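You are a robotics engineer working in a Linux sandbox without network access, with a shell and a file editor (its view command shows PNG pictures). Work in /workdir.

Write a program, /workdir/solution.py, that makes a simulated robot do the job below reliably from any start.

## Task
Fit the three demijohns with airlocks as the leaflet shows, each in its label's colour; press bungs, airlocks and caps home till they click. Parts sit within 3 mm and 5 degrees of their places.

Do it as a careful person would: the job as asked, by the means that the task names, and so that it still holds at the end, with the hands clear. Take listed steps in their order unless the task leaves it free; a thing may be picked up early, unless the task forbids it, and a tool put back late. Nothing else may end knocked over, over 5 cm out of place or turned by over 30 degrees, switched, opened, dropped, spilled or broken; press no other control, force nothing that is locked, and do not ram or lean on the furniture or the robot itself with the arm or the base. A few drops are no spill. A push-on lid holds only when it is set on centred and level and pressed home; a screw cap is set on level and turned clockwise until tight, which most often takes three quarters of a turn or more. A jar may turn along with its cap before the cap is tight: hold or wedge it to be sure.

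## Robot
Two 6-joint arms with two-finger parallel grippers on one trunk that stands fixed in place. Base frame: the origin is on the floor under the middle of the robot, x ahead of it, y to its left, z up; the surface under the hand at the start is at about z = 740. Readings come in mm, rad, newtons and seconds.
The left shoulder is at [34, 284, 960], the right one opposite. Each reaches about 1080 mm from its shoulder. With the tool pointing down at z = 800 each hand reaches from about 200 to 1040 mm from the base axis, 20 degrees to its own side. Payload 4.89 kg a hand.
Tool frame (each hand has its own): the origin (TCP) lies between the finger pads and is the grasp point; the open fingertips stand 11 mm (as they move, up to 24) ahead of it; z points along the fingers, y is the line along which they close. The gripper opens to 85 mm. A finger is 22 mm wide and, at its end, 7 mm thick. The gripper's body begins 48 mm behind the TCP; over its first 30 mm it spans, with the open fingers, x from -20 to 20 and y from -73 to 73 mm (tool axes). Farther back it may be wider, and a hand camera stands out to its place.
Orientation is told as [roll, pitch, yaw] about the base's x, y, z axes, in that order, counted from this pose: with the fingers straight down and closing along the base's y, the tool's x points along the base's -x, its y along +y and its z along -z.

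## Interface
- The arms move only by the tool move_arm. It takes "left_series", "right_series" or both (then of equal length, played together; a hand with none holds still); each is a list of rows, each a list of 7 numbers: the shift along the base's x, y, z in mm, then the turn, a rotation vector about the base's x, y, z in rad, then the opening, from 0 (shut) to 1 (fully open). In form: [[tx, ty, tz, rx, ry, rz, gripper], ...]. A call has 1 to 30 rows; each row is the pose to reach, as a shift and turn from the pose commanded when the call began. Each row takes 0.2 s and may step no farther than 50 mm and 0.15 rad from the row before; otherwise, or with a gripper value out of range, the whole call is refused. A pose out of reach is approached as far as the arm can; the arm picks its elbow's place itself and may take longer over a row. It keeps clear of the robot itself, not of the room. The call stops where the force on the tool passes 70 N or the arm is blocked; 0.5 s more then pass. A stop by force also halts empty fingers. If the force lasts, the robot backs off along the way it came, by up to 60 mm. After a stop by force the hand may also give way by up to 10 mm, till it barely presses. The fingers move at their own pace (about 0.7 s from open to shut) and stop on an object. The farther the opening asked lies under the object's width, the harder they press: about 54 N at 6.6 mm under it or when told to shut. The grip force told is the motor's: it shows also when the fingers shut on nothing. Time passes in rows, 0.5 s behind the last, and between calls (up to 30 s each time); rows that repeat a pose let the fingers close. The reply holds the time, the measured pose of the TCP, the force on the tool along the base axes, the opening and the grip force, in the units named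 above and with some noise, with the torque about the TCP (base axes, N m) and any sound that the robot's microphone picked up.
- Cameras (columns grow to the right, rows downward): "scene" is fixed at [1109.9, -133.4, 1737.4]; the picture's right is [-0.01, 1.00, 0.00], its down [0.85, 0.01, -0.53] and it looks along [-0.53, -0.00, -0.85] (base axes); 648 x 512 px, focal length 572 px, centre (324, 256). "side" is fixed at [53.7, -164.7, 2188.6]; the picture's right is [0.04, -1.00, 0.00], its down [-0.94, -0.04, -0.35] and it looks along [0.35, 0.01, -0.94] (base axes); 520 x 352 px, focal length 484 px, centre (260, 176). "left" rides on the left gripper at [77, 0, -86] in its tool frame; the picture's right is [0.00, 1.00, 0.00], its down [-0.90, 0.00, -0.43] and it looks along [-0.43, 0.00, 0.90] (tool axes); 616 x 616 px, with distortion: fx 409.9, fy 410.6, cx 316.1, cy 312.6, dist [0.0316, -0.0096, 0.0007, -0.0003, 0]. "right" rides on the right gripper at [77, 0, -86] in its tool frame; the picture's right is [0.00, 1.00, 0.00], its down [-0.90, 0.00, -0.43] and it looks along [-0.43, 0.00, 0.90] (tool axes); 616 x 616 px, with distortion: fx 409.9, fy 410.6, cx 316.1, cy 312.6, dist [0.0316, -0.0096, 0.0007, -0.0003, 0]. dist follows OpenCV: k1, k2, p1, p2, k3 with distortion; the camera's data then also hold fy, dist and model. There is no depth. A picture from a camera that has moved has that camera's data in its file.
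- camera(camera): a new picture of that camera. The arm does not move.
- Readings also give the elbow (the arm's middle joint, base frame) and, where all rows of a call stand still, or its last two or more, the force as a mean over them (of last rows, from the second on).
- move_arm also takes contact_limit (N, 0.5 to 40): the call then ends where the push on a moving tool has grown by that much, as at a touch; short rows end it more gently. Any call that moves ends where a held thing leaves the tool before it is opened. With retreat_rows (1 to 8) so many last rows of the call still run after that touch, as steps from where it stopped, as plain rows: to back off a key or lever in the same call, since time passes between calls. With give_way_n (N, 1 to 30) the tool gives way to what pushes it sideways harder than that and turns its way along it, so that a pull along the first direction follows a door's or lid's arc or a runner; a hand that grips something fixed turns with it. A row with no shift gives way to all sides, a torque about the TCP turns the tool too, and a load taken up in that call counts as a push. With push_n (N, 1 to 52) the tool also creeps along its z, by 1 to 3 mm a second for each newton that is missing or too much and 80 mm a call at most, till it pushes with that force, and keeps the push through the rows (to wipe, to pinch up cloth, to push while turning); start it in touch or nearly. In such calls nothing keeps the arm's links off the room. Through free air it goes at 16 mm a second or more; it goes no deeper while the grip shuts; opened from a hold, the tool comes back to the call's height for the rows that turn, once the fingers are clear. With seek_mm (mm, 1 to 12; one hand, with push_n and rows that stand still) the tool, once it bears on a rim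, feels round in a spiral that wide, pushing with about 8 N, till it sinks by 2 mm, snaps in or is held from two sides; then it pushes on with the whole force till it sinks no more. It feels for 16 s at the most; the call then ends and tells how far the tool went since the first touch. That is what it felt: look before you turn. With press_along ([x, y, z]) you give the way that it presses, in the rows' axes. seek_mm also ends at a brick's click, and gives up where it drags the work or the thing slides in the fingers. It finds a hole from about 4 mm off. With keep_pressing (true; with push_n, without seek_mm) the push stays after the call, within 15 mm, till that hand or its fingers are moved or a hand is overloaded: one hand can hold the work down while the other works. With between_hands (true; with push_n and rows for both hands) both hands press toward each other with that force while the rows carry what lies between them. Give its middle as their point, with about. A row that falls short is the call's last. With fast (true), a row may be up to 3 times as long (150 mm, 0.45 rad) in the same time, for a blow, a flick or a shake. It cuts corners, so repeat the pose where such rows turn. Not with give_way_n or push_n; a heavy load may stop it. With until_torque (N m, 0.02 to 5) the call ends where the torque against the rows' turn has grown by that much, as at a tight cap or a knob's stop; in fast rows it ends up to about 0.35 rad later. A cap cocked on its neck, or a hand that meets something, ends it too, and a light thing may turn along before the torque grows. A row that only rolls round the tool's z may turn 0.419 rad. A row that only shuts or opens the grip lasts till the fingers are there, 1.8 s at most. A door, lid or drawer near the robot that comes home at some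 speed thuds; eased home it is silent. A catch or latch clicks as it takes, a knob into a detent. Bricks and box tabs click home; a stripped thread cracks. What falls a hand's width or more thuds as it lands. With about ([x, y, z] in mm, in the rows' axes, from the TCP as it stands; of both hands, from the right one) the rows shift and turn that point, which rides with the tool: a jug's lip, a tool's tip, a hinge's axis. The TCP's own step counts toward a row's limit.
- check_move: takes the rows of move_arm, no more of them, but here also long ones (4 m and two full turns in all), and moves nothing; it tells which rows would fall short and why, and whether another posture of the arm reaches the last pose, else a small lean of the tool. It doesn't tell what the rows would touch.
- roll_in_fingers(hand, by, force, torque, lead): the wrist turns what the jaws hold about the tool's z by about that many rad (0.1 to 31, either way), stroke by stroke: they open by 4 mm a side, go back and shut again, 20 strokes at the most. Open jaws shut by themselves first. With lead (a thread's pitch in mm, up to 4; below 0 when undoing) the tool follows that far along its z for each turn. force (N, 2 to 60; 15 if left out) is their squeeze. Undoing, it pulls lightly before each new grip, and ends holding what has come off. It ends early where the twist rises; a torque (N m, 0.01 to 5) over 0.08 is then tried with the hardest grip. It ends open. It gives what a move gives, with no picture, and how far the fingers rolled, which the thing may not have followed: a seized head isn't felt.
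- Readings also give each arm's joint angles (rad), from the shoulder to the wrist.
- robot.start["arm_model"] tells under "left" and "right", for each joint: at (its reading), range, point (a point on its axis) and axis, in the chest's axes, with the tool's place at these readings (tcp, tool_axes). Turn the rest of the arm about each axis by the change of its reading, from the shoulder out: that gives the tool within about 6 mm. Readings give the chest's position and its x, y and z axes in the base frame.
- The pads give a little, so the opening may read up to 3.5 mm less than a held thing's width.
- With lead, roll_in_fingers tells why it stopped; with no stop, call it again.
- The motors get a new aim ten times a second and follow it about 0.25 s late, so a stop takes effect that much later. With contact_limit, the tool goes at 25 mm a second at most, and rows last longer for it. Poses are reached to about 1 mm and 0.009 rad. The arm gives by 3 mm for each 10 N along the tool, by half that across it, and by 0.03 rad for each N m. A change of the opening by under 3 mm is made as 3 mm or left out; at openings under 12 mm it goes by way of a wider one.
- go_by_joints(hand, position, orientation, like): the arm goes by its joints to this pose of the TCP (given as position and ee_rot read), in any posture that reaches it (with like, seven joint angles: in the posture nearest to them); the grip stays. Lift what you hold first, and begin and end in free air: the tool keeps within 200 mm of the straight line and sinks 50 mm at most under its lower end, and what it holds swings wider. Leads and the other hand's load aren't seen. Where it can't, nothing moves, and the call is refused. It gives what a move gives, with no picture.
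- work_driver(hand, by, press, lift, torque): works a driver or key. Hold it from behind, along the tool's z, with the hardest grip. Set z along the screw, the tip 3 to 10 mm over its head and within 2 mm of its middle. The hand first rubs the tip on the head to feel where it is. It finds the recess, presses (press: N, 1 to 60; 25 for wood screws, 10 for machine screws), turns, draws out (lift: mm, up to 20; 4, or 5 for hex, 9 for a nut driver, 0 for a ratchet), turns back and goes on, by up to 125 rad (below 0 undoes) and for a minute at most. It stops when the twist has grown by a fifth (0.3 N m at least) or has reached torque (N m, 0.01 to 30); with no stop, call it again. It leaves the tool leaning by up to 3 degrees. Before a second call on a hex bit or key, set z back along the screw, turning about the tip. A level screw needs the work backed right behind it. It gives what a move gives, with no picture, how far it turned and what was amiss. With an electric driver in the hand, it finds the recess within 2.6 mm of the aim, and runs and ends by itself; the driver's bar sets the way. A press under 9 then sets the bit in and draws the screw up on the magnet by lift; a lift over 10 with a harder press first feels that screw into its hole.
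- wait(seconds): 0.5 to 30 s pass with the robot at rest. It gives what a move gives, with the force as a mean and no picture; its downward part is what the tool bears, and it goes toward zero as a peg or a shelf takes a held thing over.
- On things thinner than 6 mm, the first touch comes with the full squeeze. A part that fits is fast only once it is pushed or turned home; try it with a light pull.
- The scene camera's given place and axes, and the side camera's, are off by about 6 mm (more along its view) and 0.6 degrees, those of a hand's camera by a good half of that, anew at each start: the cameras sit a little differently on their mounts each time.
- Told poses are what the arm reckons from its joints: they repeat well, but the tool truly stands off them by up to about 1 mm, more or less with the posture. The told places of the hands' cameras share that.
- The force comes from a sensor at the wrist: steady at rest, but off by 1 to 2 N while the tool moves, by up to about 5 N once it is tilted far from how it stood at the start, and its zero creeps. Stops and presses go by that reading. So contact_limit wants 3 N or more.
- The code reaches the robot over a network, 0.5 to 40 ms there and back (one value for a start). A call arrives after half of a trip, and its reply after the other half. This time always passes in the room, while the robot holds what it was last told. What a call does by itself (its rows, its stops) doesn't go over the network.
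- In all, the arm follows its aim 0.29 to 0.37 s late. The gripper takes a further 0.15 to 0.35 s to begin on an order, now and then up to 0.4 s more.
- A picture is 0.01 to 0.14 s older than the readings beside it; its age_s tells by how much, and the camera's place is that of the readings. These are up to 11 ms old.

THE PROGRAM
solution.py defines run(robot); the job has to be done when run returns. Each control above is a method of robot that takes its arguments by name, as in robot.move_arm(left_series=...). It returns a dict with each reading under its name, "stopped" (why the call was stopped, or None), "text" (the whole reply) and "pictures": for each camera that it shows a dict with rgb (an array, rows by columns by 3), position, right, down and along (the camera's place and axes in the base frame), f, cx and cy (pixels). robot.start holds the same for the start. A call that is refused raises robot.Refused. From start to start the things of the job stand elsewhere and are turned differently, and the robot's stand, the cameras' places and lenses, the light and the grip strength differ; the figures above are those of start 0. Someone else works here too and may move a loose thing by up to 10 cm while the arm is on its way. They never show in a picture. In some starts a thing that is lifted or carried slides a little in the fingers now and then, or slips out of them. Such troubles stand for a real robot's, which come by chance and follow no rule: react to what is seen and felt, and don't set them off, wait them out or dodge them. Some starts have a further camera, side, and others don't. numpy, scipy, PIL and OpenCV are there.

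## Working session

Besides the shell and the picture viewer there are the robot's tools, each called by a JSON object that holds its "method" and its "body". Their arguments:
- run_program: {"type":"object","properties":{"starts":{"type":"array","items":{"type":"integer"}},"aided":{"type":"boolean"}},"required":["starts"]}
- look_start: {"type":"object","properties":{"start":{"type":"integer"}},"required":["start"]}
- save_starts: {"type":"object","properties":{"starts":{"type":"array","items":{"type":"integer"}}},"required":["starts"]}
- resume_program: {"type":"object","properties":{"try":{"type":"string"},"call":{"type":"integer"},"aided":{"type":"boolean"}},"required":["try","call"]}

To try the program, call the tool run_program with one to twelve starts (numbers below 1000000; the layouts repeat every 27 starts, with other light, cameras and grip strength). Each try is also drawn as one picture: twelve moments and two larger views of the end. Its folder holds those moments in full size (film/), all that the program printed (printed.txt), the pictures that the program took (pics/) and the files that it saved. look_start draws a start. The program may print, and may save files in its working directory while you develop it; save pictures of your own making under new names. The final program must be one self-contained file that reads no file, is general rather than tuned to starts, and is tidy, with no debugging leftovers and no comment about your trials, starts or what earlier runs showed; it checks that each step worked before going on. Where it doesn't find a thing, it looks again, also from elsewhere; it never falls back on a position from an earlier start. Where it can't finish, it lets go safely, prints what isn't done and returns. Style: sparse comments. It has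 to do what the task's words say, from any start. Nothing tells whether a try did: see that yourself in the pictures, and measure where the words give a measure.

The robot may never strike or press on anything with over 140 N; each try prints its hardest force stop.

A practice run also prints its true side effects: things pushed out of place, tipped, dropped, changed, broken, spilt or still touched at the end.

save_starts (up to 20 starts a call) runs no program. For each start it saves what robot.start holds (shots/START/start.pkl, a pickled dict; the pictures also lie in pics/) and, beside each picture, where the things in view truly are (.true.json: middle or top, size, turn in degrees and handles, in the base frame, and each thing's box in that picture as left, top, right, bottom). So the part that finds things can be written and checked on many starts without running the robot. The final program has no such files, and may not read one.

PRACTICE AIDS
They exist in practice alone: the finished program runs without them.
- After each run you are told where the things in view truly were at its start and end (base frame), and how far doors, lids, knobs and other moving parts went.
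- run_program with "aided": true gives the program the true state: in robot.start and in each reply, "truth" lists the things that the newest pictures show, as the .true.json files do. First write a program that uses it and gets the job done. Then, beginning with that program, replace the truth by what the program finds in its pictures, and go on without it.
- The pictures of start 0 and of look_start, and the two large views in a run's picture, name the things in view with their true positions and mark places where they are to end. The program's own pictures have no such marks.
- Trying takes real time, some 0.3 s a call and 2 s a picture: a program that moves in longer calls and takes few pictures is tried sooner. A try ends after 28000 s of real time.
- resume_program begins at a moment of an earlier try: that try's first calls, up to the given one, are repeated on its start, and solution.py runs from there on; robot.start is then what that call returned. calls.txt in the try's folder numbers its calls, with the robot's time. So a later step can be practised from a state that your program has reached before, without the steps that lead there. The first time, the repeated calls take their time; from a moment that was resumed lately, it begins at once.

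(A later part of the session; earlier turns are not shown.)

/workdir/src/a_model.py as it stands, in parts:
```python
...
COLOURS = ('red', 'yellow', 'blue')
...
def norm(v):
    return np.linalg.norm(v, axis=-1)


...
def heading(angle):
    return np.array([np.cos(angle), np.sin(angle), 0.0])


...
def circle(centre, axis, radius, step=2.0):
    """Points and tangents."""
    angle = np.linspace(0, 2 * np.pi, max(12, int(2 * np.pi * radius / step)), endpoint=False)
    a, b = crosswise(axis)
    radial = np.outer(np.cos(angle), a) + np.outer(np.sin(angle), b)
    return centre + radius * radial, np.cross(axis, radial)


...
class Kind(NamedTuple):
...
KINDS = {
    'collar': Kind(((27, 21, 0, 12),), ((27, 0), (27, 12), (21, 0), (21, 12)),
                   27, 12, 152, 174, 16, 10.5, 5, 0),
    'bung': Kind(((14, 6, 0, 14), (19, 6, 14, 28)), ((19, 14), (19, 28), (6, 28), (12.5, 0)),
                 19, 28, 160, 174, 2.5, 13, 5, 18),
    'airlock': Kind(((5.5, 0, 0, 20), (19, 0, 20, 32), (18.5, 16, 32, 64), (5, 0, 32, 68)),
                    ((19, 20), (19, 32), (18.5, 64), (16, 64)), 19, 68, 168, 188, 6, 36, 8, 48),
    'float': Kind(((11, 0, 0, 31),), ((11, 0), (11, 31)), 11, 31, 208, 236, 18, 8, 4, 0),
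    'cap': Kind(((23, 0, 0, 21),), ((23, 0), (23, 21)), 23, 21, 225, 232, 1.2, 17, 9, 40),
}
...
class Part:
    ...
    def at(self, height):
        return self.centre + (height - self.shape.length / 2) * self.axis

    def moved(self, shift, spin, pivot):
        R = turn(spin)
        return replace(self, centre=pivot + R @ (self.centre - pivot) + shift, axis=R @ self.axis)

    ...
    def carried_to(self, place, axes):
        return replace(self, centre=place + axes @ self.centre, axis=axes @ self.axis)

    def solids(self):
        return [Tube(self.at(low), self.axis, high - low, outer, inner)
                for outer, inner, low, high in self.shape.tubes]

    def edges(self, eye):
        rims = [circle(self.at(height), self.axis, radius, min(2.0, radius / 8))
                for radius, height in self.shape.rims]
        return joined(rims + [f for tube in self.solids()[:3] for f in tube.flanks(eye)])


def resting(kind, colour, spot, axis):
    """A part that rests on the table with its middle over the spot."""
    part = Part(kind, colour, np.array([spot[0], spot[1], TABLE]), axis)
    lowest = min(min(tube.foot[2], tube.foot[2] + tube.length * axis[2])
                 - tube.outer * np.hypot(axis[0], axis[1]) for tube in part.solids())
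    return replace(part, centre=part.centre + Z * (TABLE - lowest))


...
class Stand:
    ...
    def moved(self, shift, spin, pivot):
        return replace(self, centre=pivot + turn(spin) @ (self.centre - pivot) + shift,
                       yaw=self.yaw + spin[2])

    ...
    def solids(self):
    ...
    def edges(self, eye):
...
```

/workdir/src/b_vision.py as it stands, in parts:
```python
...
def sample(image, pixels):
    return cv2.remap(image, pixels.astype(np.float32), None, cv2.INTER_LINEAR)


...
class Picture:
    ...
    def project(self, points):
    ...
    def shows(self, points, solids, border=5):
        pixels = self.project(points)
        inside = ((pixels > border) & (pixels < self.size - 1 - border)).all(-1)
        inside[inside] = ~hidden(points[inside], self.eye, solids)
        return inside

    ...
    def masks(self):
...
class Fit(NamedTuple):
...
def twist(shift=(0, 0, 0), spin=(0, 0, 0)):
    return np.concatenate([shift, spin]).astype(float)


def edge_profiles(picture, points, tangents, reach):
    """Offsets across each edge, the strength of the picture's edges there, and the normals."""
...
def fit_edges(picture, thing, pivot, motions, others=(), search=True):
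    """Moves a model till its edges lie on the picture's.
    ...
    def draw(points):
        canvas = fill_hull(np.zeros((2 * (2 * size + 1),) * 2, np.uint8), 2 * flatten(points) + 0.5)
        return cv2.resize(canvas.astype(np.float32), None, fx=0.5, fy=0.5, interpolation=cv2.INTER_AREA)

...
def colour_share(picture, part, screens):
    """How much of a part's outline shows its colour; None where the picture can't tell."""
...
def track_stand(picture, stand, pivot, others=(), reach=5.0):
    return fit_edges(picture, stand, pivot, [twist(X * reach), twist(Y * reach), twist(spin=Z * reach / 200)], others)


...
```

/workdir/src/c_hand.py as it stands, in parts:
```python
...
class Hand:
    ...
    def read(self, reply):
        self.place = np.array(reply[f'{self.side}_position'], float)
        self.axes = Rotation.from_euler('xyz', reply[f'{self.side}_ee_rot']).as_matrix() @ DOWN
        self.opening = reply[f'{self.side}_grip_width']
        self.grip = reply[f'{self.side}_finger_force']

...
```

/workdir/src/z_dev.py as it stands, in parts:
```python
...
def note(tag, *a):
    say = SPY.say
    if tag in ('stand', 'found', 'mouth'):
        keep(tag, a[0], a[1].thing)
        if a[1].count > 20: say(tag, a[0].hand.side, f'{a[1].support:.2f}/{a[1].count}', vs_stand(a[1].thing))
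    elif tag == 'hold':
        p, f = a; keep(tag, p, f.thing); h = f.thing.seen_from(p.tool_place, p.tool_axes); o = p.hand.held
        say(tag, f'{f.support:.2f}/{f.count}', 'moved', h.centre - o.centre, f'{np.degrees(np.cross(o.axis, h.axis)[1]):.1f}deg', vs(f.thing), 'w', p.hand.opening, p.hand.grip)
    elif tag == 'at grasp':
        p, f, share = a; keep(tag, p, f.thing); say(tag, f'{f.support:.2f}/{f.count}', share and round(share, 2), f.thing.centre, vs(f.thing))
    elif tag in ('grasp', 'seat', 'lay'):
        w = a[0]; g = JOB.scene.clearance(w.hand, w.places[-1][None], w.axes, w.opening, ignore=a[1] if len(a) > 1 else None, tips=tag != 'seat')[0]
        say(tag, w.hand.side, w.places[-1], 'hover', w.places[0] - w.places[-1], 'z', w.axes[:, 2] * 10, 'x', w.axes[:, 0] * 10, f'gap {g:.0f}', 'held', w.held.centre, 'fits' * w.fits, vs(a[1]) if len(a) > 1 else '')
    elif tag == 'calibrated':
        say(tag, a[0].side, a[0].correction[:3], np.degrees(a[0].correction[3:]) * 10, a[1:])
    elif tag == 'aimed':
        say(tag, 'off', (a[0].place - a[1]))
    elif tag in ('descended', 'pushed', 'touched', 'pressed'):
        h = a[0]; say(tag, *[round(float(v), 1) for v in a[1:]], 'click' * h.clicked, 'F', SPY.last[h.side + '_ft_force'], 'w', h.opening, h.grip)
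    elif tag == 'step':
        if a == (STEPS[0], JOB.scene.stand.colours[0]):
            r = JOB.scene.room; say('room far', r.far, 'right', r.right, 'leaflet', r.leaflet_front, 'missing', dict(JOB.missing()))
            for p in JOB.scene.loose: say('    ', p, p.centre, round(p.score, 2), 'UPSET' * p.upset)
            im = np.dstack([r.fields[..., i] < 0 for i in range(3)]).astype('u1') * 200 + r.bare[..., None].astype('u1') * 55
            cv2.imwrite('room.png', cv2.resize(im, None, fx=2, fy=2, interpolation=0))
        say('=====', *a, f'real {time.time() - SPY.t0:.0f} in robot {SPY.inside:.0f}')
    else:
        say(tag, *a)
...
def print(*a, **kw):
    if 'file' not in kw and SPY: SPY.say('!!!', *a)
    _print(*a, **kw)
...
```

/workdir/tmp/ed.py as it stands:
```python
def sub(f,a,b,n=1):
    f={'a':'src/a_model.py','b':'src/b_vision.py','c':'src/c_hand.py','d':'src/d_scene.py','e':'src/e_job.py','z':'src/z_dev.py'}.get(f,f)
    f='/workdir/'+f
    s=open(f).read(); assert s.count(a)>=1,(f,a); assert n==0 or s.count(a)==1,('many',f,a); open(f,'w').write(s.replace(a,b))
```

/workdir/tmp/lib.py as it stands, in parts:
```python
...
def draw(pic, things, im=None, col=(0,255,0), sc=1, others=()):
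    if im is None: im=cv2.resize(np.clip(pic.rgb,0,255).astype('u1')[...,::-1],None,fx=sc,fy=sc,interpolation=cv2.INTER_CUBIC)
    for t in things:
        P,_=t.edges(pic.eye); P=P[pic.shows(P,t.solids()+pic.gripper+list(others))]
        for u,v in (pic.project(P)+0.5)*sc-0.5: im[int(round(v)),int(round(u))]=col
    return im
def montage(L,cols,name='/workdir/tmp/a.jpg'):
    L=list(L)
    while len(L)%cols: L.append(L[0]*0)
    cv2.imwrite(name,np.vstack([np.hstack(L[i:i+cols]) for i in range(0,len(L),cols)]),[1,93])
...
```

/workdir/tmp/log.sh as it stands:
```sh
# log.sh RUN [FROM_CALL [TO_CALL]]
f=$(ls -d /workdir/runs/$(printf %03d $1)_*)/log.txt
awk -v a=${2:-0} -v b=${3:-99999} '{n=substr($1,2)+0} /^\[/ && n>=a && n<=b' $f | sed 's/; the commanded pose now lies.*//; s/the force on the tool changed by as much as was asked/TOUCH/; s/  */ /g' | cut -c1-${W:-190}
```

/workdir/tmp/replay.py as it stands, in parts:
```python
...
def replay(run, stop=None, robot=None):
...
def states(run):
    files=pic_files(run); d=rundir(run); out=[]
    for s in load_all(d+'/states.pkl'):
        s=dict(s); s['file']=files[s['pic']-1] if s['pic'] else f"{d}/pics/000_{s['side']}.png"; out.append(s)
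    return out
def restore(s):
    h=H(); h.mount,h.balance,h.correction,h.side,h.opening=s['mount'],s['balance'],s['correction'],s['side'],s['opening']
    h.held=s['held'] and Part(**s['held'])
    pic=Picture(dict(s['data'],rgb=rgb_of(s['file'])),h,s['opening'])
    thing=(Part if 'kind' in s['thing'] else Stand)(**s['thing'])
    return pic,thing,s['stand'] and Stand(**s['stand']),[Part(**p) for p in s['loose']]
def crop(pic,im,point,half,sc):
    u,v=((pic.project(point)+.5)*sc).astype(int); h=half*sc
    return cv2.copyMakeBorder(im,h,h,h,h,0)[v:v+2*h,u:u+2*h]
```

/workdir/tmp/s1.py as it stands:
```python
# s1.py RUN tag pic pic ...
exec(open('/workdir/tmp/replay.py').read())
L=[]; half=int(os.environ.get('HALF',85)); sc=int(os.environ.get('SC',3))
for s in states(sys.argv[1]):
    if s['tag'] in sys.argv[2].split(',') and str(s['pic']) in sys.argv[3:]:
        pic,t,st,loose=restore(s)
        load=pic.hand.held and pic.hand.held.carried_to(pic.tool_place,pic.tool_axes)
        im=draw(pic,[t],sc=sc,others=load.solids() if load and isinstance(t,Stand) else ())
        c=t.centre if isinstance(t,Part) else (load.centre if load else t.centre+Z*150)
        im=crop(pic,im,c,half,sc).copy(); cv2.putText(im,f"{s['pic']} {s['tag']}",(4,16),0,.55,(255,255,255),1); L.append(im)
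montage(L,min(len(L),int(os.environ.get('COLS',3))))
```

```bash
cd /workdir && bash tmp/log.sh 13 98 | grep -v 'TOUCH\|stand right'
```

```text
[99 p30 238s] grasp right [458.7 15.1 777.9] hover [ 0. 0. 165.] z [ 0. 0. -10.] x [-7.1 -7.1 0. ] gap 23 held [ 0. 0. 23.9] fits err [-0.3 0.1 0. ] tilt 0/0
[101 p31 246s] at grasp 0.71/152 1.0 [458.6 15.1 754. ] err [-0.4 0.1 0. ] tilt 0/0
[103 p31 248s] . stopped in row 3 (right hand): the held thing left the tool; the commanded pose is now the measured one
[103 p31 248s] !!! Trying again: the blue bung is not in the fingers
[108 p33 257s] grasp right [457.8 14.1 777.9] hover [ 0. 0. 165.] z [ 0. 0. -10.] x [-7.1 -7.1 0. ] gap 22 held [ 0. 0. 23.9] fits err [-0.2 -0.9 0. ] tilt 0/0
[110 p34 264s] at grasp 0.70/152 1.0 [458. 14.4 754. ] err [ 0. -0.6 0. ] tilt 0/0
[115 p35 273s] hold 0.48/126 moved [-0.1 0.6 -0.2] 0.1deg err [-0.8 1. -0. ] tilt 0/1 w 35.1 9.2
[116 p35 275s] seat right [ 668.5 -260.9 937.2] hover [-0.2 0. 70. ] z [ 0. 0. -10.] x [-10. 0. -0.] gap 39 held [-0.7 0.6 23.2] 
[118 p36 278s] hold 0.50/142 moved [-0.7 -0.7 0.3] -1.0deg err [-0.2 -0.3 0.4] tilt 1/0 w 36.6 21.0
[118 p36 278s] mouth right 0.77/88 [ 669.3 -140.1] -0.0 err [-0.7 -0.1] -0.0
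[119 p36 279s] aimed off [ 0.5 -0.1 17.3]
[120 p36 281s] descended 1.0 9.1 14.0 F [0.1, 0.1, -1.9] w 36.6 25.7
[121 p36 282s] pushed 4.7 F [-3.1, -0.6, 14.9] w 36.6 25.1
[129 p37 295s] touched 1.0 4.4 F [-0.2, 0.4, 0.5] w 24.1 0.2
[130 p37 296s] . heard: snap
[130 p37 296s] pressed -0.5 click F [-2.2, -0.1, 37.5] w 24.8 4.0
[132 p37 299s] ===== bung yellow real 274 in robot 213
[136 p38 310s] grasp left [867. 89. 777.9] hover [ 0. 0. 135.] z [ 0. 0. -10.] x [-10. 0. 0.] gap 45 held [ 0. 0. 23.9] fits err [0. 0. 0.] tilt 0/0
[138 p39 316s] at grasp 0.59/152 1.0 [867.4 89.1 754. ] err [0.4 0.1 0. ] tilt 0/0
[143 p40 324s] hold 0.51/120 moved [-0.2 0.5 0.5] -0.6deg err [ 0.4 0.7 -0. ] tilt 0/1 w 35.1 13.7
[143 p40 324s] stand left 0.72/529 [ 669.6 -140.7] 0.2 err [-0.4 -0.7] 0.2
[144 p40 327s] seat left [ 669.5 -141.2 938.8] hover [ 0.3 0. 70. ] z [ -0.1 -0. -10. ] x [-10. 0. 0.1] gap 40 held [-0.2 0.5 24.8] 
[146 p41 329s] hold 0.57/145 moved [ 0.1 -0.7 -0.5] -0.5deg err [0.6 0.2 0.7] tilt 1/1 w 37.4 24.5
[146 p41 329s] mouth left 0.76/88 [ 669.5 -140.3] 0.2 err [-0.5 -0.3] 0.2
[147 p41 331s] aimed off [ 0.1 0.2 16.6]
[148 p41 332s] descended 1.0 9.9 14.0 F [0.3, 0.0, 0.6] w 37.7 26.7
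[149 p41 334s] pushed 5.8 F [0.9, 3.3, 12.5] w 37.7 27.2
[158 p42 356s] touched 1.0 5.6 F [-0.2, 0.2, 1.0] w 24.1 0.1
[159 p42 358s] . heard: snap
[159 p42 358s] pressed -0.4 click F [-7.0, -2.4, 34.7] w 24.8 4.2
[160 p42 358s] . stopped in row 2 (right hand): the held thing left the tool; the commanded pose is now the measured one
[160 p42 358s] !!! Trying again: stopped in row 2 (right hand): the held thing left the tool
[161 p43 358s] ===== bung red real 333 in robot 266
[166 p45 368s] grasp right [685.2 119.9 777.9] hover [ 0. 0. 215.] z [ 0. 0. -10.] x [-8.7 -5. 0. ] gap 18 held [ 0. 0. 23.9] fits err [-0.8 -0.1 0. ] tilt 0/0
[168 p46 377s] at grasp 0.74/151 1.0 [685.5 119.9 754. ] err [-0.5 -0.1 0. ] tilt 0/0
[173 p47 384s] hold 0.53/116 moved [-0.2 0.5 0.2] -0.1deg err [-0.5 -0. 0.1] tilt 0/0 w 34.8 8.8
[174 p47 386s] seat right [668.7 -21.1 938.7] hover [ 0.1 0. 70. ] z [ -0. -0. -10.] x [-10. 0. 0.] gap 40 held [-0.2 0.5 24.7] 
[176 p48 389s] hold 0.55/142 moved [-0.5 -0.7 0.2] -1.0deg err [ 0.1 -0.5 -0. ] tilt 1/1 w 36.6 20.7
[176 p48 389s] mouth right 0.84/86 [ 669.7 -140.4] 0.1 err [-0.3 -0.4] 0.1
[177 p48 390s] aimed off [-0.1 0.1 17.2]
[178 p48 392s] descended 1.0 8.6 14.0 F [0.6, -0.3, -0.8] w 36.6 20.5
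[179 p48 393s] pushed 4.5 F [0.7, -0.7, 14.7] w 36.6 21.0
[187 p49 405s] touched 1.0 4.1 F [-0.1, 0.1, 0.0] w 24.1 0.0
[188 p49 407s] . heard: snap
[188 p49 407s] pressed -0.7 click F [-6.0, -1.9, 35.8] w 24.8 2.9
[190 p49 409s] ===== airlock blue real 402 in robot 330
[193 p50 415s] grasp right [ 573.6 -425.3 771.9] hover [ 0. 0. 215.] z [ -0. -0. -10.] x [-2. -9.8 0. ] gap 47 held [10. 0. 12.9] fits err [-0.5 -0.1 0. ] tilt 90/90
[195 p51 424s] at grasp 0.68/174 0.67 [ 571.1 -435.2 759. ] err [-0.9 -0.2 0. ] tilt 90/90
[200 p52 435s] hold 0.70/170 moved [ 0.6 -0. -1.3] -0.5deg err [-0.8 0.2 -0. ] tilt 1/1 w 38.1 52.5
[201 p52 437s] seat right [ 657.4 -257.6 952.7] hover [-61.1 16.4 90. ] z [ 9.7 -2.6 -0.1] x [ -0.1 0. -10. ] gap 22 held [10.5 -0. 11.6] 
[203 p53 441s] hold 0.68/169 moved [-0.4 0.1 0.6] 0.2deg err [-0.2 -0.4 0.6] tilt 0/1 w 38.1 52.0
[203 p53 441s] mouth right 0.52/92 [ 670.8 -140.2] -0.7 err [ 0.8 -0.2] -0.7
[204 p53 442s] aimed off [-0.5 -0. 23.5]
[205 p53 445s] descended 1.0 1.3 20.0 F [2.5, 4.1, 2.6] w 38.1 52.6
[206 p53 447s] . heard: snap
[206 p53 447s] pushed -0.9 click F [1.5, 2.1, 42.1] w 37.7 52.1
[209 p53 451s] ===== airlock yellow real 445 in robot 371
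[213 p54 462s] grasp right [ 830.6 -310.8 771.9] hover [ 0. 0. 255.] z [ 0. -0. -10.] x [ 9.8 -2. 0. ] gap 19 held [10. 0. 12.9] fits err [-0.6 0.1 0. ] tilt 90/90
[215 p55 473s] at grasp 0.71/167 0.65 [ 840.6 -313.6 759. ] err [-0.4 -0.6 0. ] tilt 90/90
[221 p56 486s] hold 0.69/173 moved [ 0.4 -0.3 -0.6] -0.5deg err [-0.8 -0.4 0.2] tilt 0/0 w 38.1 52.5
[222 p56 487s] seat right [ 658.3 -142.8 952.8] hover [-95. -25.5 125.6] z [ 9.7 2.6 -0.1] x [ -0.1 -0. -10. ] gap 22 held [10.6 -0.3 12.4] 
[224 p57 493s] hold 0.75/173 moved [-0. 0.1 -0.1] -0.2deg err [-0.4 -0.6 -0.1] tilt 0/0 w 38.1 52.3
[224 p57 493s] mouth right 0.52/92 [ 669.2 -140.5] -1.1 err [-0.8 -0.5] -1.1
[225 p57 495s] aimed off [ 0.2 0.1 23.7]
[226 p57 498s] descended 1.0 1.2 20.0 F [0.3, 3.3, 1.6] w 37.7 53.0
[227 p57 499s] . heard: snap
[227 p57 499s] pushed -1.7 click F [4.1, 3.5, 41.8] w 37.7 52.8
[230 p57 504s] ===== airlock red real 502 in robot 426
[233 p58 511s] grasp right [ 842.9 -226.3 771.9] hover [ 0. 0. 255.] z [ -0. -0. -10.] x [-9.4 -3.3 0. ] gap 21 held [10. 0. 12.9] fits err [-0.5 -0.6 0. ] tilt 90/90
[235 p59 521s] at grasp 0.74/171 0.66 [ 833.8 -229.1 759. ] err [-0.2 -0.1 0. ] tilt 90/90
[240 p60 531s] hold 0.71/167 moved [ 0.3 0.1 -0.3] -1.0deg err [-0.3 -0. -0.1] tilt 1/1 w 38.1 52.4
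[241 p60 533s] seat right [660.5 -23.3 952.6] hover [-95.1 -25.5 125.6] z [ 9.7 2.6 -0.1] x [ -0.1 -0. -10. ] gap 22 held [10.5 0.1 12.8] 
[243 p61 539s] hold 0.71/169 moved [-0. -0. -0.] -0.1deg err [-0.9 -0.3 0.1] tilt 0/1 w 38.1 53.4
[243 p61 539s] mouth right 0.72/92 [ 667.6 -140.2] -1.1 err [-2.4 -0.2] -1.1
[245 p61 542s] aimed off [ 0. -0.4 23.5]
[246 p61 544s] descended 1.0 1.3 20.0 F [0.6, 3.5, 1.8] w 38.1 52.9
[247 p61 546s] . heard: snap
[247 p61 546s] pushed -1.7 click F [0.5, 2.5, 41.6] w 37.7 52.9
[250 p61 551s] ===== float blue real 556 in robot 478
[253 p62 559s] grasp right [ 622.1 -352.2 789.5] hover [-29.8 -51.6 257.2] z [ 1.3 2.2 -9.7] x [-4.8 -8.4 -2.6] gap 20 held [ 9. 0. 32.8] fits err [-1. -0.4 0.5] tilt 0/0
[255 p63 570s] at grasp 0.94/107 0.89 [ 622.1 -353. 755.5] err [-0.9 -1. 0.5] tilt 0/0
[260 p64 578s] hold 0.64/107 moved [-0.2 -0.1 0.4] -1.2deg err [-0.9 -0.7 -0.2] tilt 1/0 w 21.8 24.7
[262 p65 580s] hold 0.63/107 moved [ 0.1 -0. -0.2] 0.0deg err [-0.2 -0.4 -0.3] tilt 0/1 w 21.8 24.8
[263 p65 581s] seat right [ 671.1 -260. 997.6] hover [-12. 0. 82.6] z [ 2.4 -0. -9.7] x [-9.7 -0. -2.4] gap 35 held [ 9.3 -0.2 32.8] 
[265 p66 584s] hold 0.59/107 moved [-0. -0. -0.1] -0.1deg err [-1.1 -0.8 -0. ] tilt 1/1 w 21.8 25.0
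[265 p66 584s] mouth right 0.63/294 [ 669.5 -140.5] 0.1 err [-0.5 -0.5] 0.1
[265 p66 584s] aimed off [ 0.3 0.1 33.6]
[266 p66 587s] descended 0.0 1.6 28.0 F [0.9, 0.3, 0.5] w 21.8 25.0
[269 p66 591s] ===== float yellow real 598 in robot 516
[272 p67 596s] grasp right [466.7 -51. 787.3] hover [ 0. 0. 135.] z [ 0. 0. -10.] x [-10. 0. 0.] gap 60 held [ 0. 0. 31.8] fits err [-0.3 0. 0.5] tilt 0/0
[274 p68 602s] at grasp 0.98/106 0.94 [466.7 -51. 755.5] err [-0.3 0. 0.5] tilt 0/0
[279 p69 610s] hold 0.70/106 moved [-0.2 -0.1 0.5] -0.6deg err [-0.8 -0.9 -0.1] tilt 1/1 w 22.6 25.1
[280 p69 612s] seat right [ 669.9 -140.2 996.2] hover [ 0.6 0. 84. ] z [ -0.1 0. -10. ] x [-10. -0. 0.1] gap 36 held [-0.1 -0.1 32.7] 
[282 p70 614s] hold 0.70/106 moved [ 0.1 0. -0.2] -0.2deg err [-0.5 0.3 0.3] tilt 0/1 w 22.6 25.8
[282 p70 614s] mouth right 0.62/279 [ 669.9 -139.9] -0.1 err [-0.1 0.1] -0.1
[283 p70 615s] aimed off [-0.3 0.1 30.7]
[284 p70 618s] descended 0.0 2.1 28.0 F [1.0, -0.1, 0.3] w 22.6 25.3
[287 p70 622s] ===== float red real 628 in robot 543
[290 p71 627s] grasp right [412.2 73.3 787.3] hover [ 0. 0. 105.] z [ 0. 0. -10.] x [-10. 0. 0.] gap 60 held [ 0. 0. 31.8] fits err [-0.8 -0.7 0.5] tilt 0/0
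[292 p72 632s] at grasp 0.97/106 0.88 [411.9 73.2 755.5] err [-1.1 -0.8 0.5] tilt 0/0
[297 p73 639s] hold 0.68/106 moved [-0.2 -0.2 -0. ] -1.0deg err [-1.1 -0.8 0.1] tilt 1/1 w 22.6 24.7
[298 p73 640s] seat right [670.7 -20.7 995.1] hover [ 0.7 0. 84. ] z [ -0.1 -0. -10. ] x [-10. 0. 0.1] gap 35 held [ 0.3 -0.2 31.7] 
[300 p74 643s] hold 0.68/106 moved [ 0. -0. -0.1] -0.1deg err [-0.4 -0.1 0.3] tilt 0/1 w 22.6 25.2
[300 p74 643s] mouth right 0.60/279 [ 669.7 -140.2] -0.2 err [-0.3 -0.2] -0.2
[301 p74 644s] aimed off [-0.1 -0. 31.6]
[302 p74 647s] descended 0.0 2.0 28.0 F [0.9, -0.1, -0.3] w 22.6 25.5
[305 p74 651s] ===== cap blue real 654 in robot 568
[308 p75 656s] grasp right [ 386. -211.1 765.8] hover [ 0. 0. 105.] z [ 0. 0. -10.] x [-10. 0. 0.] gap 43 held [ 0. 0. 15.3] fits err [-1. -0.1 0.5] tilt 0/0
[310 p76 661s] at grasp 0.48/125 0.75 [ 386.4 -210.8 750.5] err [-0.6 0.2 0.5] tilt 0/0
[315 p77 669s] hold 0.72/122 moved [-1.2 -0.2 2.7] -0.6deg err [ 0.6 -0.4 -3.3] tilt 1/0 w 45.1 52.6
[316 p77 671s] seat right [ 667.7 -260.2 994.1] hover [ 0.5 0. 63. ] z [ -0.1 0. -10. ] x [-10. -0. 0.1] gap 38 held [-2.1 -0.2 18.6] 
[318 p78 673s] hold 0.75/120 moved [-0.3 -0. 0.4] -0.2deg err [ 0.7 -0.7 -3. ] tilt 0/1 w 45.1 52.2
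[318 p78 673s] mouth right 0.57/186 [ 670. -140.6] 0.1 err [-0. -0.6] 0.1
[318 p78 673s] aimed off [-0.2 0.2 12.7]
[319 p78 675s] descended 1.0 2.9 7.0 F [1.3, 0.4, 0.6] w 45.1 52.0
[320 p78 677s] . heard: snap
[320 p78 677s] pushed -2.9 click F [-0.7, -0.9, 33.2] w 45.1 52.3
[323 p78 680s] ===== cap yellow real 690 in robot 602
[326 p79 686s] grasp right [ 531.1 -574.5 765.8] hover [ 0. 0. 105.] z [ 0. 0. -10.] x [-10. 0. 0.] gap 43 held [ 0. 0. 15.3] fits err [-0.9 -0.5 0.5] tilt 0/0
[328 p80 690s] at grasp 0.44/125 0.82 [ 531.2 -574.2 750.5] err [-0.8 -0.2 0.5] tilt 0/0
[333 p81 700s] hold 0.65/122 moved [-1.2 -0.3 2.1] 0.2deg err [-0.2 -0.4 -2.2] tilt 0/1 w 45.5 53.1
[334 p81 702s] seat right [ 668. -140. 992.7] hover [-0.5 0. 63. ] z [ 0.1 -0. -10. ] x [-10. -0. -0.1] gap 37 held [-1.3 -0.3 17.2] 
[336 p82 705s] hold 0.80/122 moved [-1.1 0. 1.1] -1.1deg err [ 1. -0.4 -2.9] tilt 1/0 w 45.5 53.1
[336 p82 705s] mouth right 0.59/189 [ 670.1 -140.2] -0.1 err [ 0.1 -0.2] -0.1
[338 p82 707s] aimed off [-0.1 -0.4 9.5]
[339 p82 708s] descended 1.0 2.5 7.0 F [1.3, 0.2, 0.1] w 45.5 53.0
[340 p82 710s] . heard: snap
[340 p82 710s] pushed -3.3 click F [0.0, -1.5, 32.3] w 45.5 52.6
[343 p82 713s] ===== cap red real 726 in robot 637
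[346 p83 718s] grasp right [ 518.6 -212.9 765.8] hover [ 0. 0. 265.] z [ 0. 0. -10.] x [-10. 0. 0.] gap 43 held [ 0. 0. 15.3] fits err [-1.4 0.1 0.5] tilt 0/0
[348 p84 730s] at grasp 0.44/125 0.9 [ 518.7 -212.9 750.5] err [-1.3 0.1 0.5] tilt 0/0
[353 p85 738s] hold 0.76/122 moved [-1.4 -0.2 2.6] -0.2deg err [ 0.9 -0.1 -2.1] tilt 0/0 w 45.5 53.0
[354 p85 739s] seat right [668.1 -20.5 993.1] hover [ 0.3 0. 63. ] z [ -0.1 -0. -10. ] x [-10. 0. 0.1] gap 37 held [-1.6 -0.2 17.6] 
[356 p86 742s] hold 0.76/122 moved [-0.5 -0. 0.5] -0.5deg err [ 1.4 -0.4 -2.5] tilt 1/0 w 45.5 52.7
[356 p86 742s] mouth right 0.62/187 [ 669.8 -140.1] -0.2 err [-0.2 -0.1] -0.2
[356 p86 742s] aimed off [ 0.3 -0.2 12.2]
[357 p86 744s] descended 0.0 -1.5 7.0 F [3.6, 0.5, 0.9] w 45.5 53.2
[358 p86 745s] . heard: snap
[358 p86 745s] pushed -4.2 click F [-0.4, -2.1, 34.4] w 45.5 53.3
[362 p86 754s] !!! All three demijohns are fitted.
[362 p86 754s] !!! calls 362 pics 86 clock 754 real 767 in robot 675
```

View /workdir/runs/013_start0/film.png

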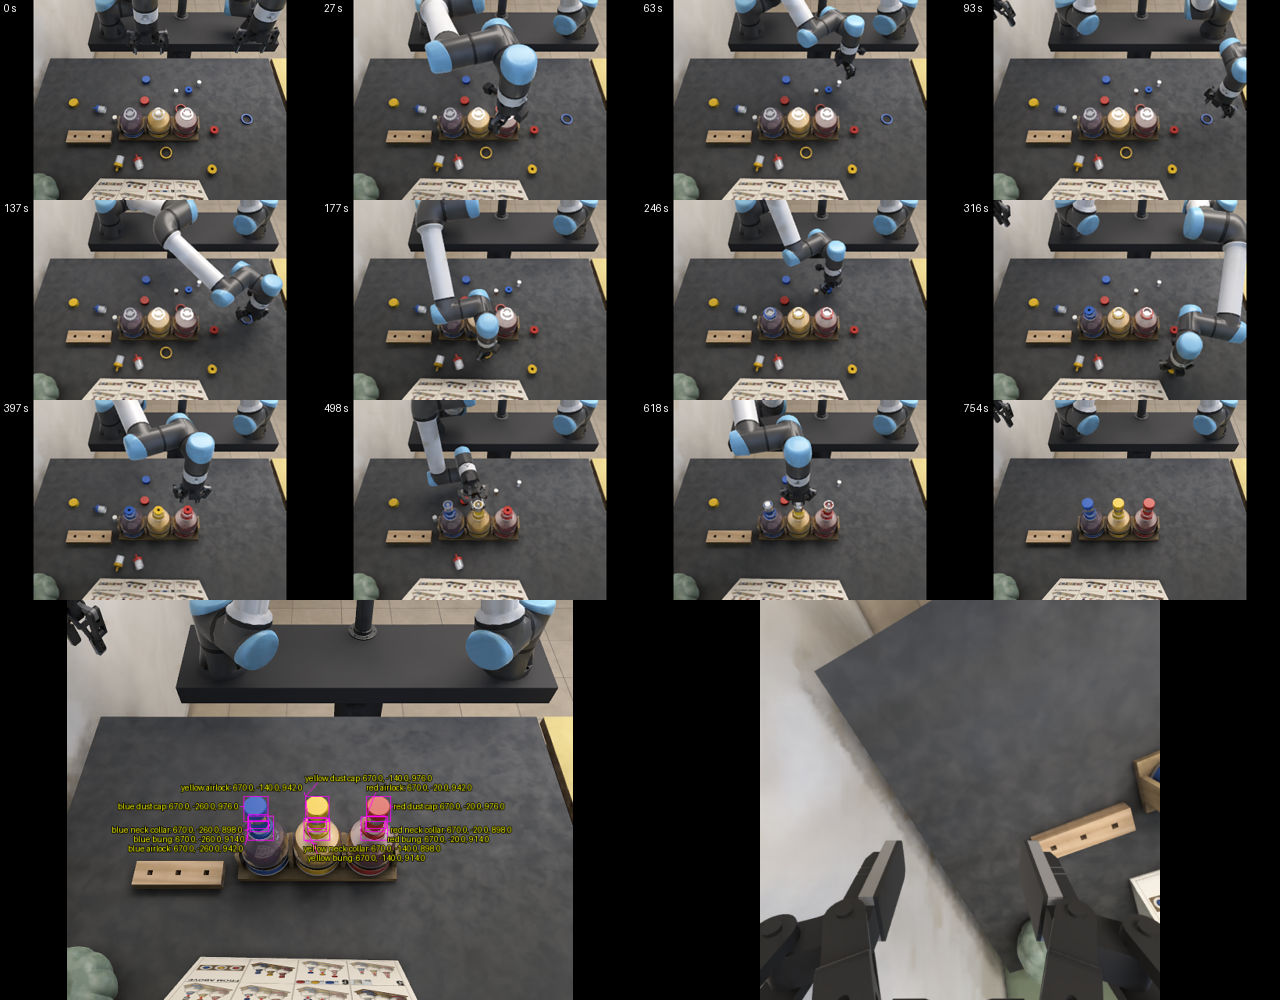

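```bash
cd /workdir && sed -i 's/im\[int(round(v)),int(round(u))\]=col/cv2.circle(im,(int(round(u)),int(round(v))),int(sc>1),col,-1)/' tmp/lib.py && HALF=100 SC=2 COLS=4 python tmp/s1.py 13 "at grasp,hold,mouth" 76 77 78 80 81 53 70
```

```text
(no output)
```

View /workdir/tmp/a.jpg

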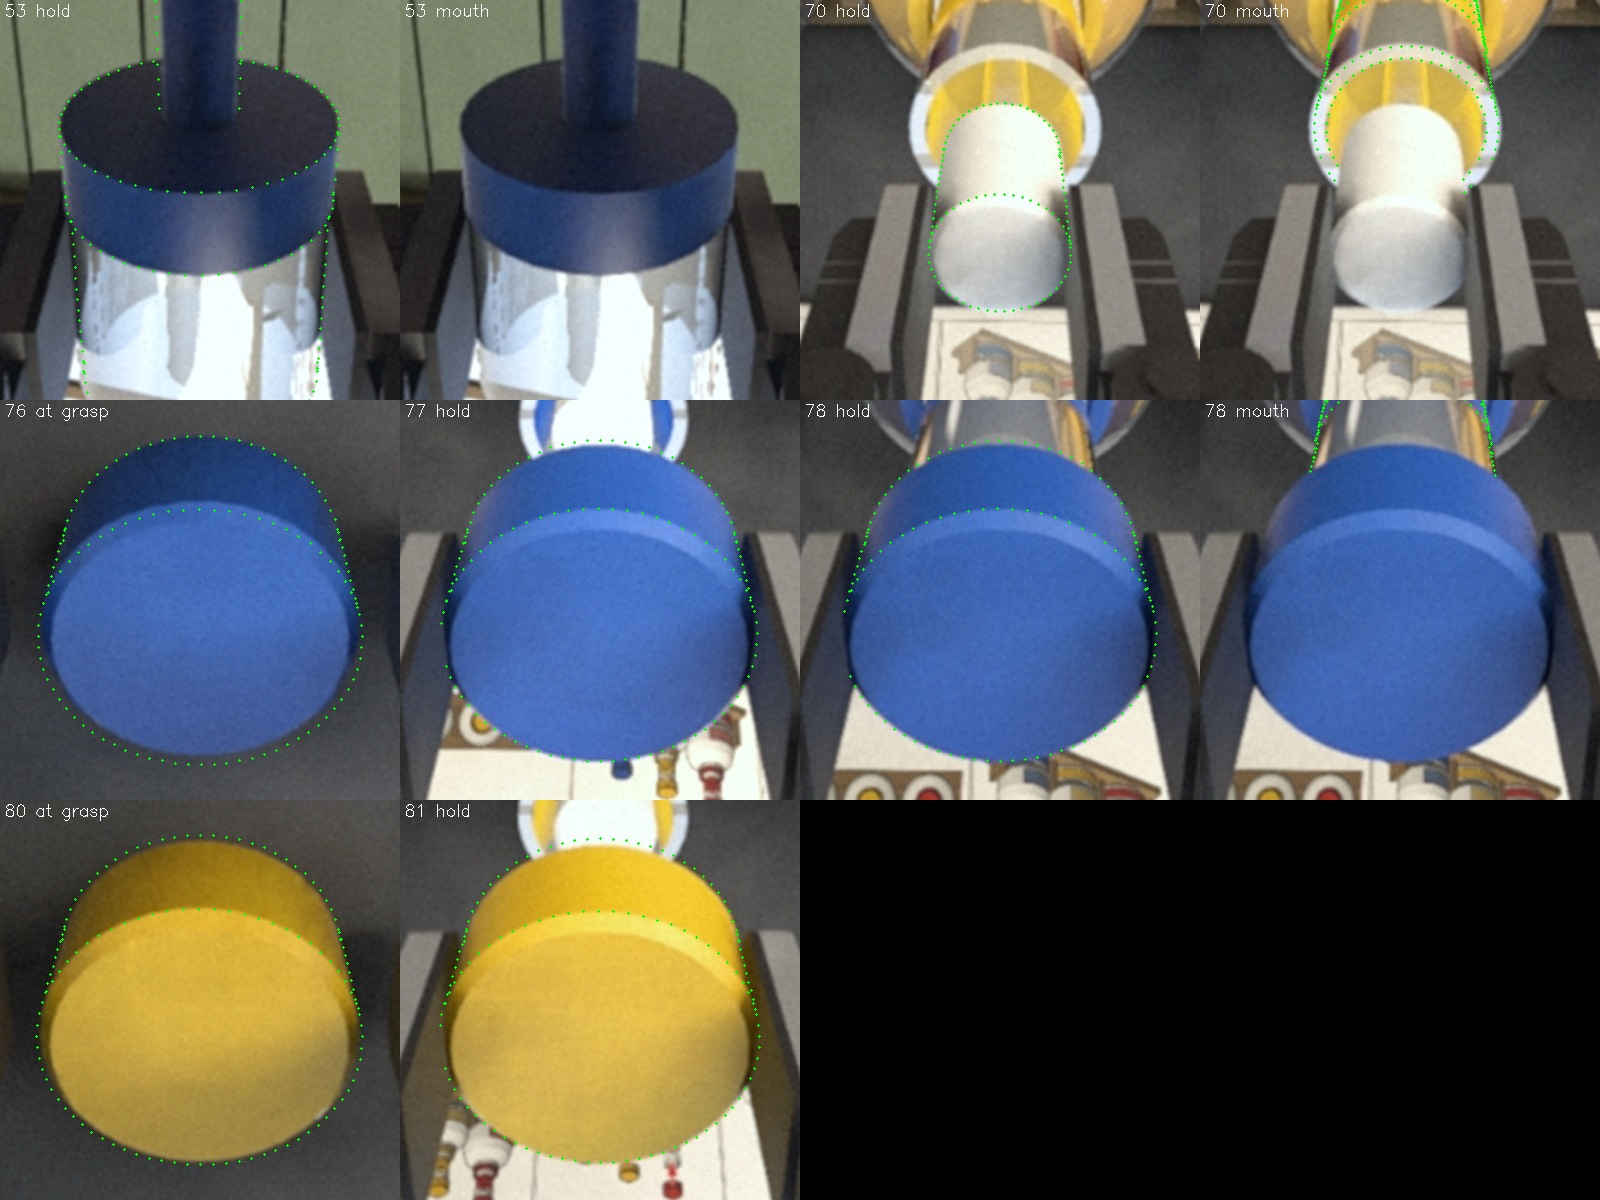

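```bash
cd /workdir && cat > tmp/m1.py <<'E'
exec(open('/workdir/tmp/replay.py').read())
from scipy.optimize import minimize
S=[(s,)+restore(s) for s in states(13) if s['tag']=='at grasp']
def run(kind,make,x0):
    P=[(pic,t) for s,pic,t,st,lo in S if t.kind==kind]; base=KINDS[kind]
    def cost(x,final=False):
        KINDS[kind]=base._replace(**make(*x)); tot=[]
        for pic,t in P:
            t=resting(kind,t.colour,t.centre,t.axis)
            t=fit_edges(pic,t,t.centre,[twist(X*4),twist(Y*4)]+[twist(spin=Z*.15)]*t.lying,search=False).thing
            pts,tan=t.edges(pic.eye); seen=pic.shows(pts,pic.gripper+t.solids())
            off,stg,_=edge_profiles(pic,pts[seen],tan[seen],4)
            tot.append((stg*np.exp(-(off/1.2)**2)).max(1).mean())
        if final: print(np.array(tot))
        return -np.mean(tot)
    r=minimize(cost,x0,method='Nelder-Mead',options=dict(initial_simplex=np.vstack([x0,x0+0.5*np.eye(len(x0))]),maxfev=250,xatol=.03,fatol=1e-3))
    print(kind,r.x,r.fun); cost(r.x,1); KINDS[kind]=base
run('cap',lambda R,H,a,b:dict(tubes=((R,0,0,H-b),(R-a,0,H-b,H)),rims=((R,0),(R,H-b),(R-a,H)),length=H),np.array([22.7,21,1.5,1.5]))
run('float',lambda R,H,a,b:dict(tubes=((R,0,0,H-b),(R-a,0,H-b,H)),rims=((R,0),(R,H-b),(R-a,H)),length=H),np.array([11,31,1.,1.]))
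run('collar',lambda R,r,H:dict(tubes=((R,r,0,H),),rims=((R,0),(R,H),(r,0),(r,H)),length=H),np.array([27,21,12.]))
run('bung',lambda R,r,h,H:dict(tubes=((14,6,0,h),(R,6,h,H)),rims=((R,h),(R,H),(r,H),(12.5,0)),length=H),np.array([19,5.7,14,28.]))
run('airlock',lambda s,R,a,b,c:dict(tubes=((s,0,0,a),(R,0,a,b),(c,16,b,64),(5,0,b,68)),rims=((R,a),(R,b),(c,64),(16,64))),np.array([5.2,19,20,32,18.5]))
E
python tmp/m1.py
```

```text
cap [23.02 21.06  1.86  2.03] -0.7935210729674455
[0.79 0.8  0.79]
float [11.34 31.49  1.14  1.49] -0.7828651903236187
[0.79 0.77 0.78]
collar [27.17 21.64 12.15] -0.7845649107659538
[0.77 0.77 0.82]
bung [19.15  6.76 13.48 28.02] -0.7451103707339934
[0.76 0.73 0.76 0.73]
airlock [ 5.19 19.01 20.03 32.   19.22] -0.7569363810005655
[0.7  0.77 0.8 ]
```

```bash
cd /workdir && python - <<'E'
exec(open('tmp/ed.py').read())
sub('a',"""Kind(((27, 21, 0, 12),), ((27, 0), (27, 12), (21, 0), (21, 12)),""","""Kind(((27, 21.5, 0, 12),), ((27, 0), (27, 12), (21.5, 0), (21.5, 12)),""")
sub('a',"""((19, 14), (19, 28), (6, 28), (12.5, 0)),
                 19, 28, 160, 174, 2.5, 13, 5, 18),""","""((19, 13.5), (19, 28), (6.7, 28), (12.5, 0)),
                 19, 28, 160, 174, 2.5, 13, 8, 20),""")
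sub('a',"""((5.5, 0, 0, 20), (19, 0, 20, 32), (18.5, 16, 32, 64), (5, 0, 32, 68)),
                    ((19, 20), (19, 32), (18.5, 64), (16, 64))""","""((5.2, 0, 0, 20), (19, 0, 20, 32), (19, 16, 32, 64), (5, 0, 32, 68)),
                    ((19, 20), (19, 32), (19, 64), (16, 64))""")
sub('a',"""Kind(((11, 0, 0, 31),), ((11, 0), (11, 31)), 11,""","""Kind(((11.2, 0, 0, 29.7), (10, 0, 29.7, 31)), ((11.2, 0), (11.2, 29.7), (10, 31)),
                  11,""")
sub('a',"""Kind(((23, 0, 0, 21),), ((23, 0), (23, 21)), 23,""","""Kind(((23, 0, 0, 19), (21, 0, 19, 21)), ((23, 0), (23, 19), (21, 21)),
                23,""")
E
cat > tmp/t1.py <<'E'
exec(open('/workdir/tmp/replay.py').read())
rng=np.random.default_rng(0)
S=[s for s in states(13) if s['tag'] in('stand','mouth') and s['pic']>18]
for s in S:
    pic,t,st,lo=restore(s)
    load=pic.hand.held.carried_to(pic.tool_place,pic.tool_axes).solids() if pic.hand.held else []
    st=replace(st,focus=t.focus)
    def fit(st): return fit_edges(pic,st,st.centre,[twist(X*4),twist(Y*4)],load) if t.focus else track_stand(pic,st,st.centre,load)
    f=fit(st)
    if f.count<60: continue
    out=[]
    for d in (12,20,35,70):
        r=[fit(st.moved(heading(a)*d,Z*rng.normal()*0.05*(d>20),st.centre)) for a in np.arange(6)*np.pi/3+np.pi/2]
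        r=[q.support for q in r if q.count>80]
        out.append(max(r) if r else 0)
    print(s['pic'],s['tag'],len(st.fitted),f'{f.support:.2f}/{f.count}',np.array(out))
E
python tmp/t1.py
```

```text
19 stand 0 0.80/390 [0.66 0.25 0.23 0.24]
20 mouth 0 0.48/128 [0.34 0.25 0.28 0.25]
21 stand 1 0.80/184 [0.43 0.41 0.46 0.38]
23 stand 1 0.73/525 [0.39 0.29 0.19 0.27]
24 stand 1 0.72/552 [0.39 0.26 0.27 0.23]
25 mouth 1 0.44/126 [0.3  0.3  0.25 0.21]
26 stand 2 0.64/285 [0.62 0.3  0.3  0.58]
28 stand 2 0.70/283 [0.69 0.22 0.25 0.24]
29 mouth 2 0.72/116 [0.32 0.27 0.28 0.23]
35 stand 3 0.69/330 [0.66 0.25 0.36 0.29]
36 mouth 3 0.77/88 [0.39 0.22 0.26 0.24]
37 stand 4 0.61/392 [0.44 0.28 0.34 0.27]
40 stand 4 0.71/529 [0.36 0.29 0.2  0.3 ]
41 mouth 4 0.76/88 [0.37 0.26 0.3  0.17]
42 stand 5 0.62/598 [0.5  0.21 0.24 0.28]
43 stand 5 0.77/401 [0.36 0.25 0.31 0.24]
44 stand 5 0.84/99 [0.85 0.34 0.32 0.2 ]
45 stand 5 0.87/119 [0.87 0.27 0.24 0.17]
47 stand 5 0.75/375 [0.37 0.27 0.35 0.32]
48 mouth 5 0.84/86 [0.32 0.22 0.33 0.16]
49 stand 6 0.65/441 [0.47 0.22 0.25 0.26]
50 stand 6 0.86/101 [0.75 0.76 0.48 0.56]
53 mouth 6 0.54/92 [0.39 0.28 0.28 0.22]
54 stand 7 0.68/301 [0.48 0.49 0.45 0.37]
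57 mouth 7 0.56/92 [0.34 0.3  0.28 0.29]
58 stand 8 0.99/66 [0.   0.24 0.2  0.17]
61 mouth 8 0.52/92 [0.45 0.29 0.35 0.31]
62 stand 9 0.74/576 [0.75 0.36 0.32 0.36]
64 stand 9 0.71/718 [0.51 0.29 0.22 0.24]
65 stand 9 0.71/707 [0.4  0.24 0.3  0.21]
66 mouth 9 0.66/292 [0.42 0.35 0.34 0.32]
69 stand 10 0.68/1048 [0.42 0.23 0.23 0.18]
70 mouth 10 0.65/275 [0.41 0.34 0.3  0.24]
73 stand 11 0.70/714 [0.5  0.26 0.24 0.19]
74 mouth 11 0.69/277 [0.47 0.39 0.26 0.3 ]
77 stand 12 0.68/650 [0.36 0.24 0.29 0.2 ]
78 mouth 12 0.54/228 [0.47 0.4  0.41 0.26]
81 stand 13 0.66/983 [0.42 0.2  0.21 0.19]
82 mouth 13 0.62/188 [0.41 0.38 0.42 0.26]
83 stand 14 0.66/450 [0.67 0.33 0.35 0.31]
85 stand 14 0.71/677 [0.39 0.25 0.26 0.18]
86 mouth 14 0.57/186 [0.44 0.38 0.4  0.26]
```

```bash
cd /workdir && cat > tmp/t2.py <<'E'
exec(open('/workdir/tmp/replay.py').read())
S=[s for s in states(13) if s['tag'] in('stand',) and s['pic']>18]
R={}
for s in S:
    pic,t,st,lo=restore(s)
    load=pic.hand.held.carried_to(pic.tool_place,pic.tool_axes).solids() if pic.hand.held else []
    for kind in('collar','float'):
      for c in COLOURS:
        seat=st.seat(kind,c)
        if norm(seat.centre-pic.eye)>330 or kind=='collar' and (c,'airlock') in st.fitted or kind=='float' and ((c,'airlock') not in st.fitted or (c,'cap') in st.fitted): continue
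        others=replace(st,fitted=st.fitted-{(c,kind)}).solids()+load
        f=fit_edges(pic,seat,seat.centre,[twist(X*3),twist(Y*3)],others)
        if f.count>30: R.setdefault((kind,(c,kind) in st.fitted),[]).append(f"{c[0]}{f.support:.2f}/{f.count}/{colour_share(pic,f.thing,others) or 0:.1f}")
for k,v in R.items(): print(k,*v)
E
python tmp/t2.py
```

```text
('collar', False) y0.43/149/0.0 b0.47/163/0.0 y0.37/107/0.1 r0.44/132/0.1 y0.48/166/0.3 r0.43/169/0.1 y0.45/163/0.2 r0.15/159/0.0 r0.36/169/0.0
('collar', True) b0.85/163/1.0 b0.83/156/1.0 y0.90/99/1.0 y0.91/108/1.0 y0.80/180/0.9 b0.79/179/0.9 y0.86/188/0.9 b0.78/162/1.0 r0.83/167/0.9 y0.77/176/1.0 b0.81/163/1.0 r0.85/189/0.9 y0.70/163/1.0 b0.82/162/1.0 r0.85/125/1.0 y0.76/152/1.0 b0.82/124/1.0 r0.85/99/1.0 r0.86/138/1.0 r0.83/178/1.0 y0.77/163/1.0 r0.77/163/1.0 y0.80/162/1.0 b0.90/78/0.0
('float', False) b0.30/102/1.0 y0.40/120/1.0 b0.29/136/0.7 y0.30/125/0.9 b0.30/134/0.6 r0.31/134/0.8 y0.31/156/0.3 r0.31/150/0.4
('float', True) b0.48/127/1.0 y0.54/126/1.0 y0.48/104/1.0 b0.52/101/1.0 r0.51/103/1.0 y0.52/100/1.0 r0.49/101/1.0
```

```bash
cd /workdir && cat > tmp/t2.py <<'E'
exec(open('/workdir/tmp/replay.py').read())
S=[s for s in states(13) if s['tag'] in('stand',) and s['pic']>60]
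R={}; L=[]
for s in S:
    pic,t,st,lo=restore(s)
    load=pic.hand.held.carried_to(pic.tool_place,pic.tool_axes).solids() if pic.hand.held else []
    for kind in('float',):
      for c in COLOURS:
        seat=st.seat(kind,c)
        if norm(seat.centre-pic.eye)>330 or ((c,'airlock') not in st.fitted or (c,'cap') in st.fitted): continue
        P=np.concatenate([circle(seat.at(31),Z,r)[0] for r in (3,5,7)]); seen=pic.shows(P,pic.gripper+load)
        if seen.mean()<.5: continue
        v=sample(pic.rgb,pic.project(P[seen])[None])[0]
        R.setdefault((kind,(c,kind) in st.fitted),[]).append(f"{c[0]}{sample(pic.masks['white'].astype('f4'),pic.project(P[seen])[None]).mean():.2f}/{v.std(0).max():.0f}")
        L.append(crop(pic,draw(pic,[],sc=2),seat.at(20),65,2))
for k,v in R.items(): print(k,*v)
montage(L,5)
E
python tmp/t2.py
```

```text
('float', False) b1.00/38 y1.00/41 b0.92/38 y0.98/40 b0.97/37 r0.98/42 y0.30/51 r0.35/52
('float', True) b1.00/1 y1.00/1 y1.00/1 b1.00/1 r1.00/2 y1.00/2 r1.00/2
```

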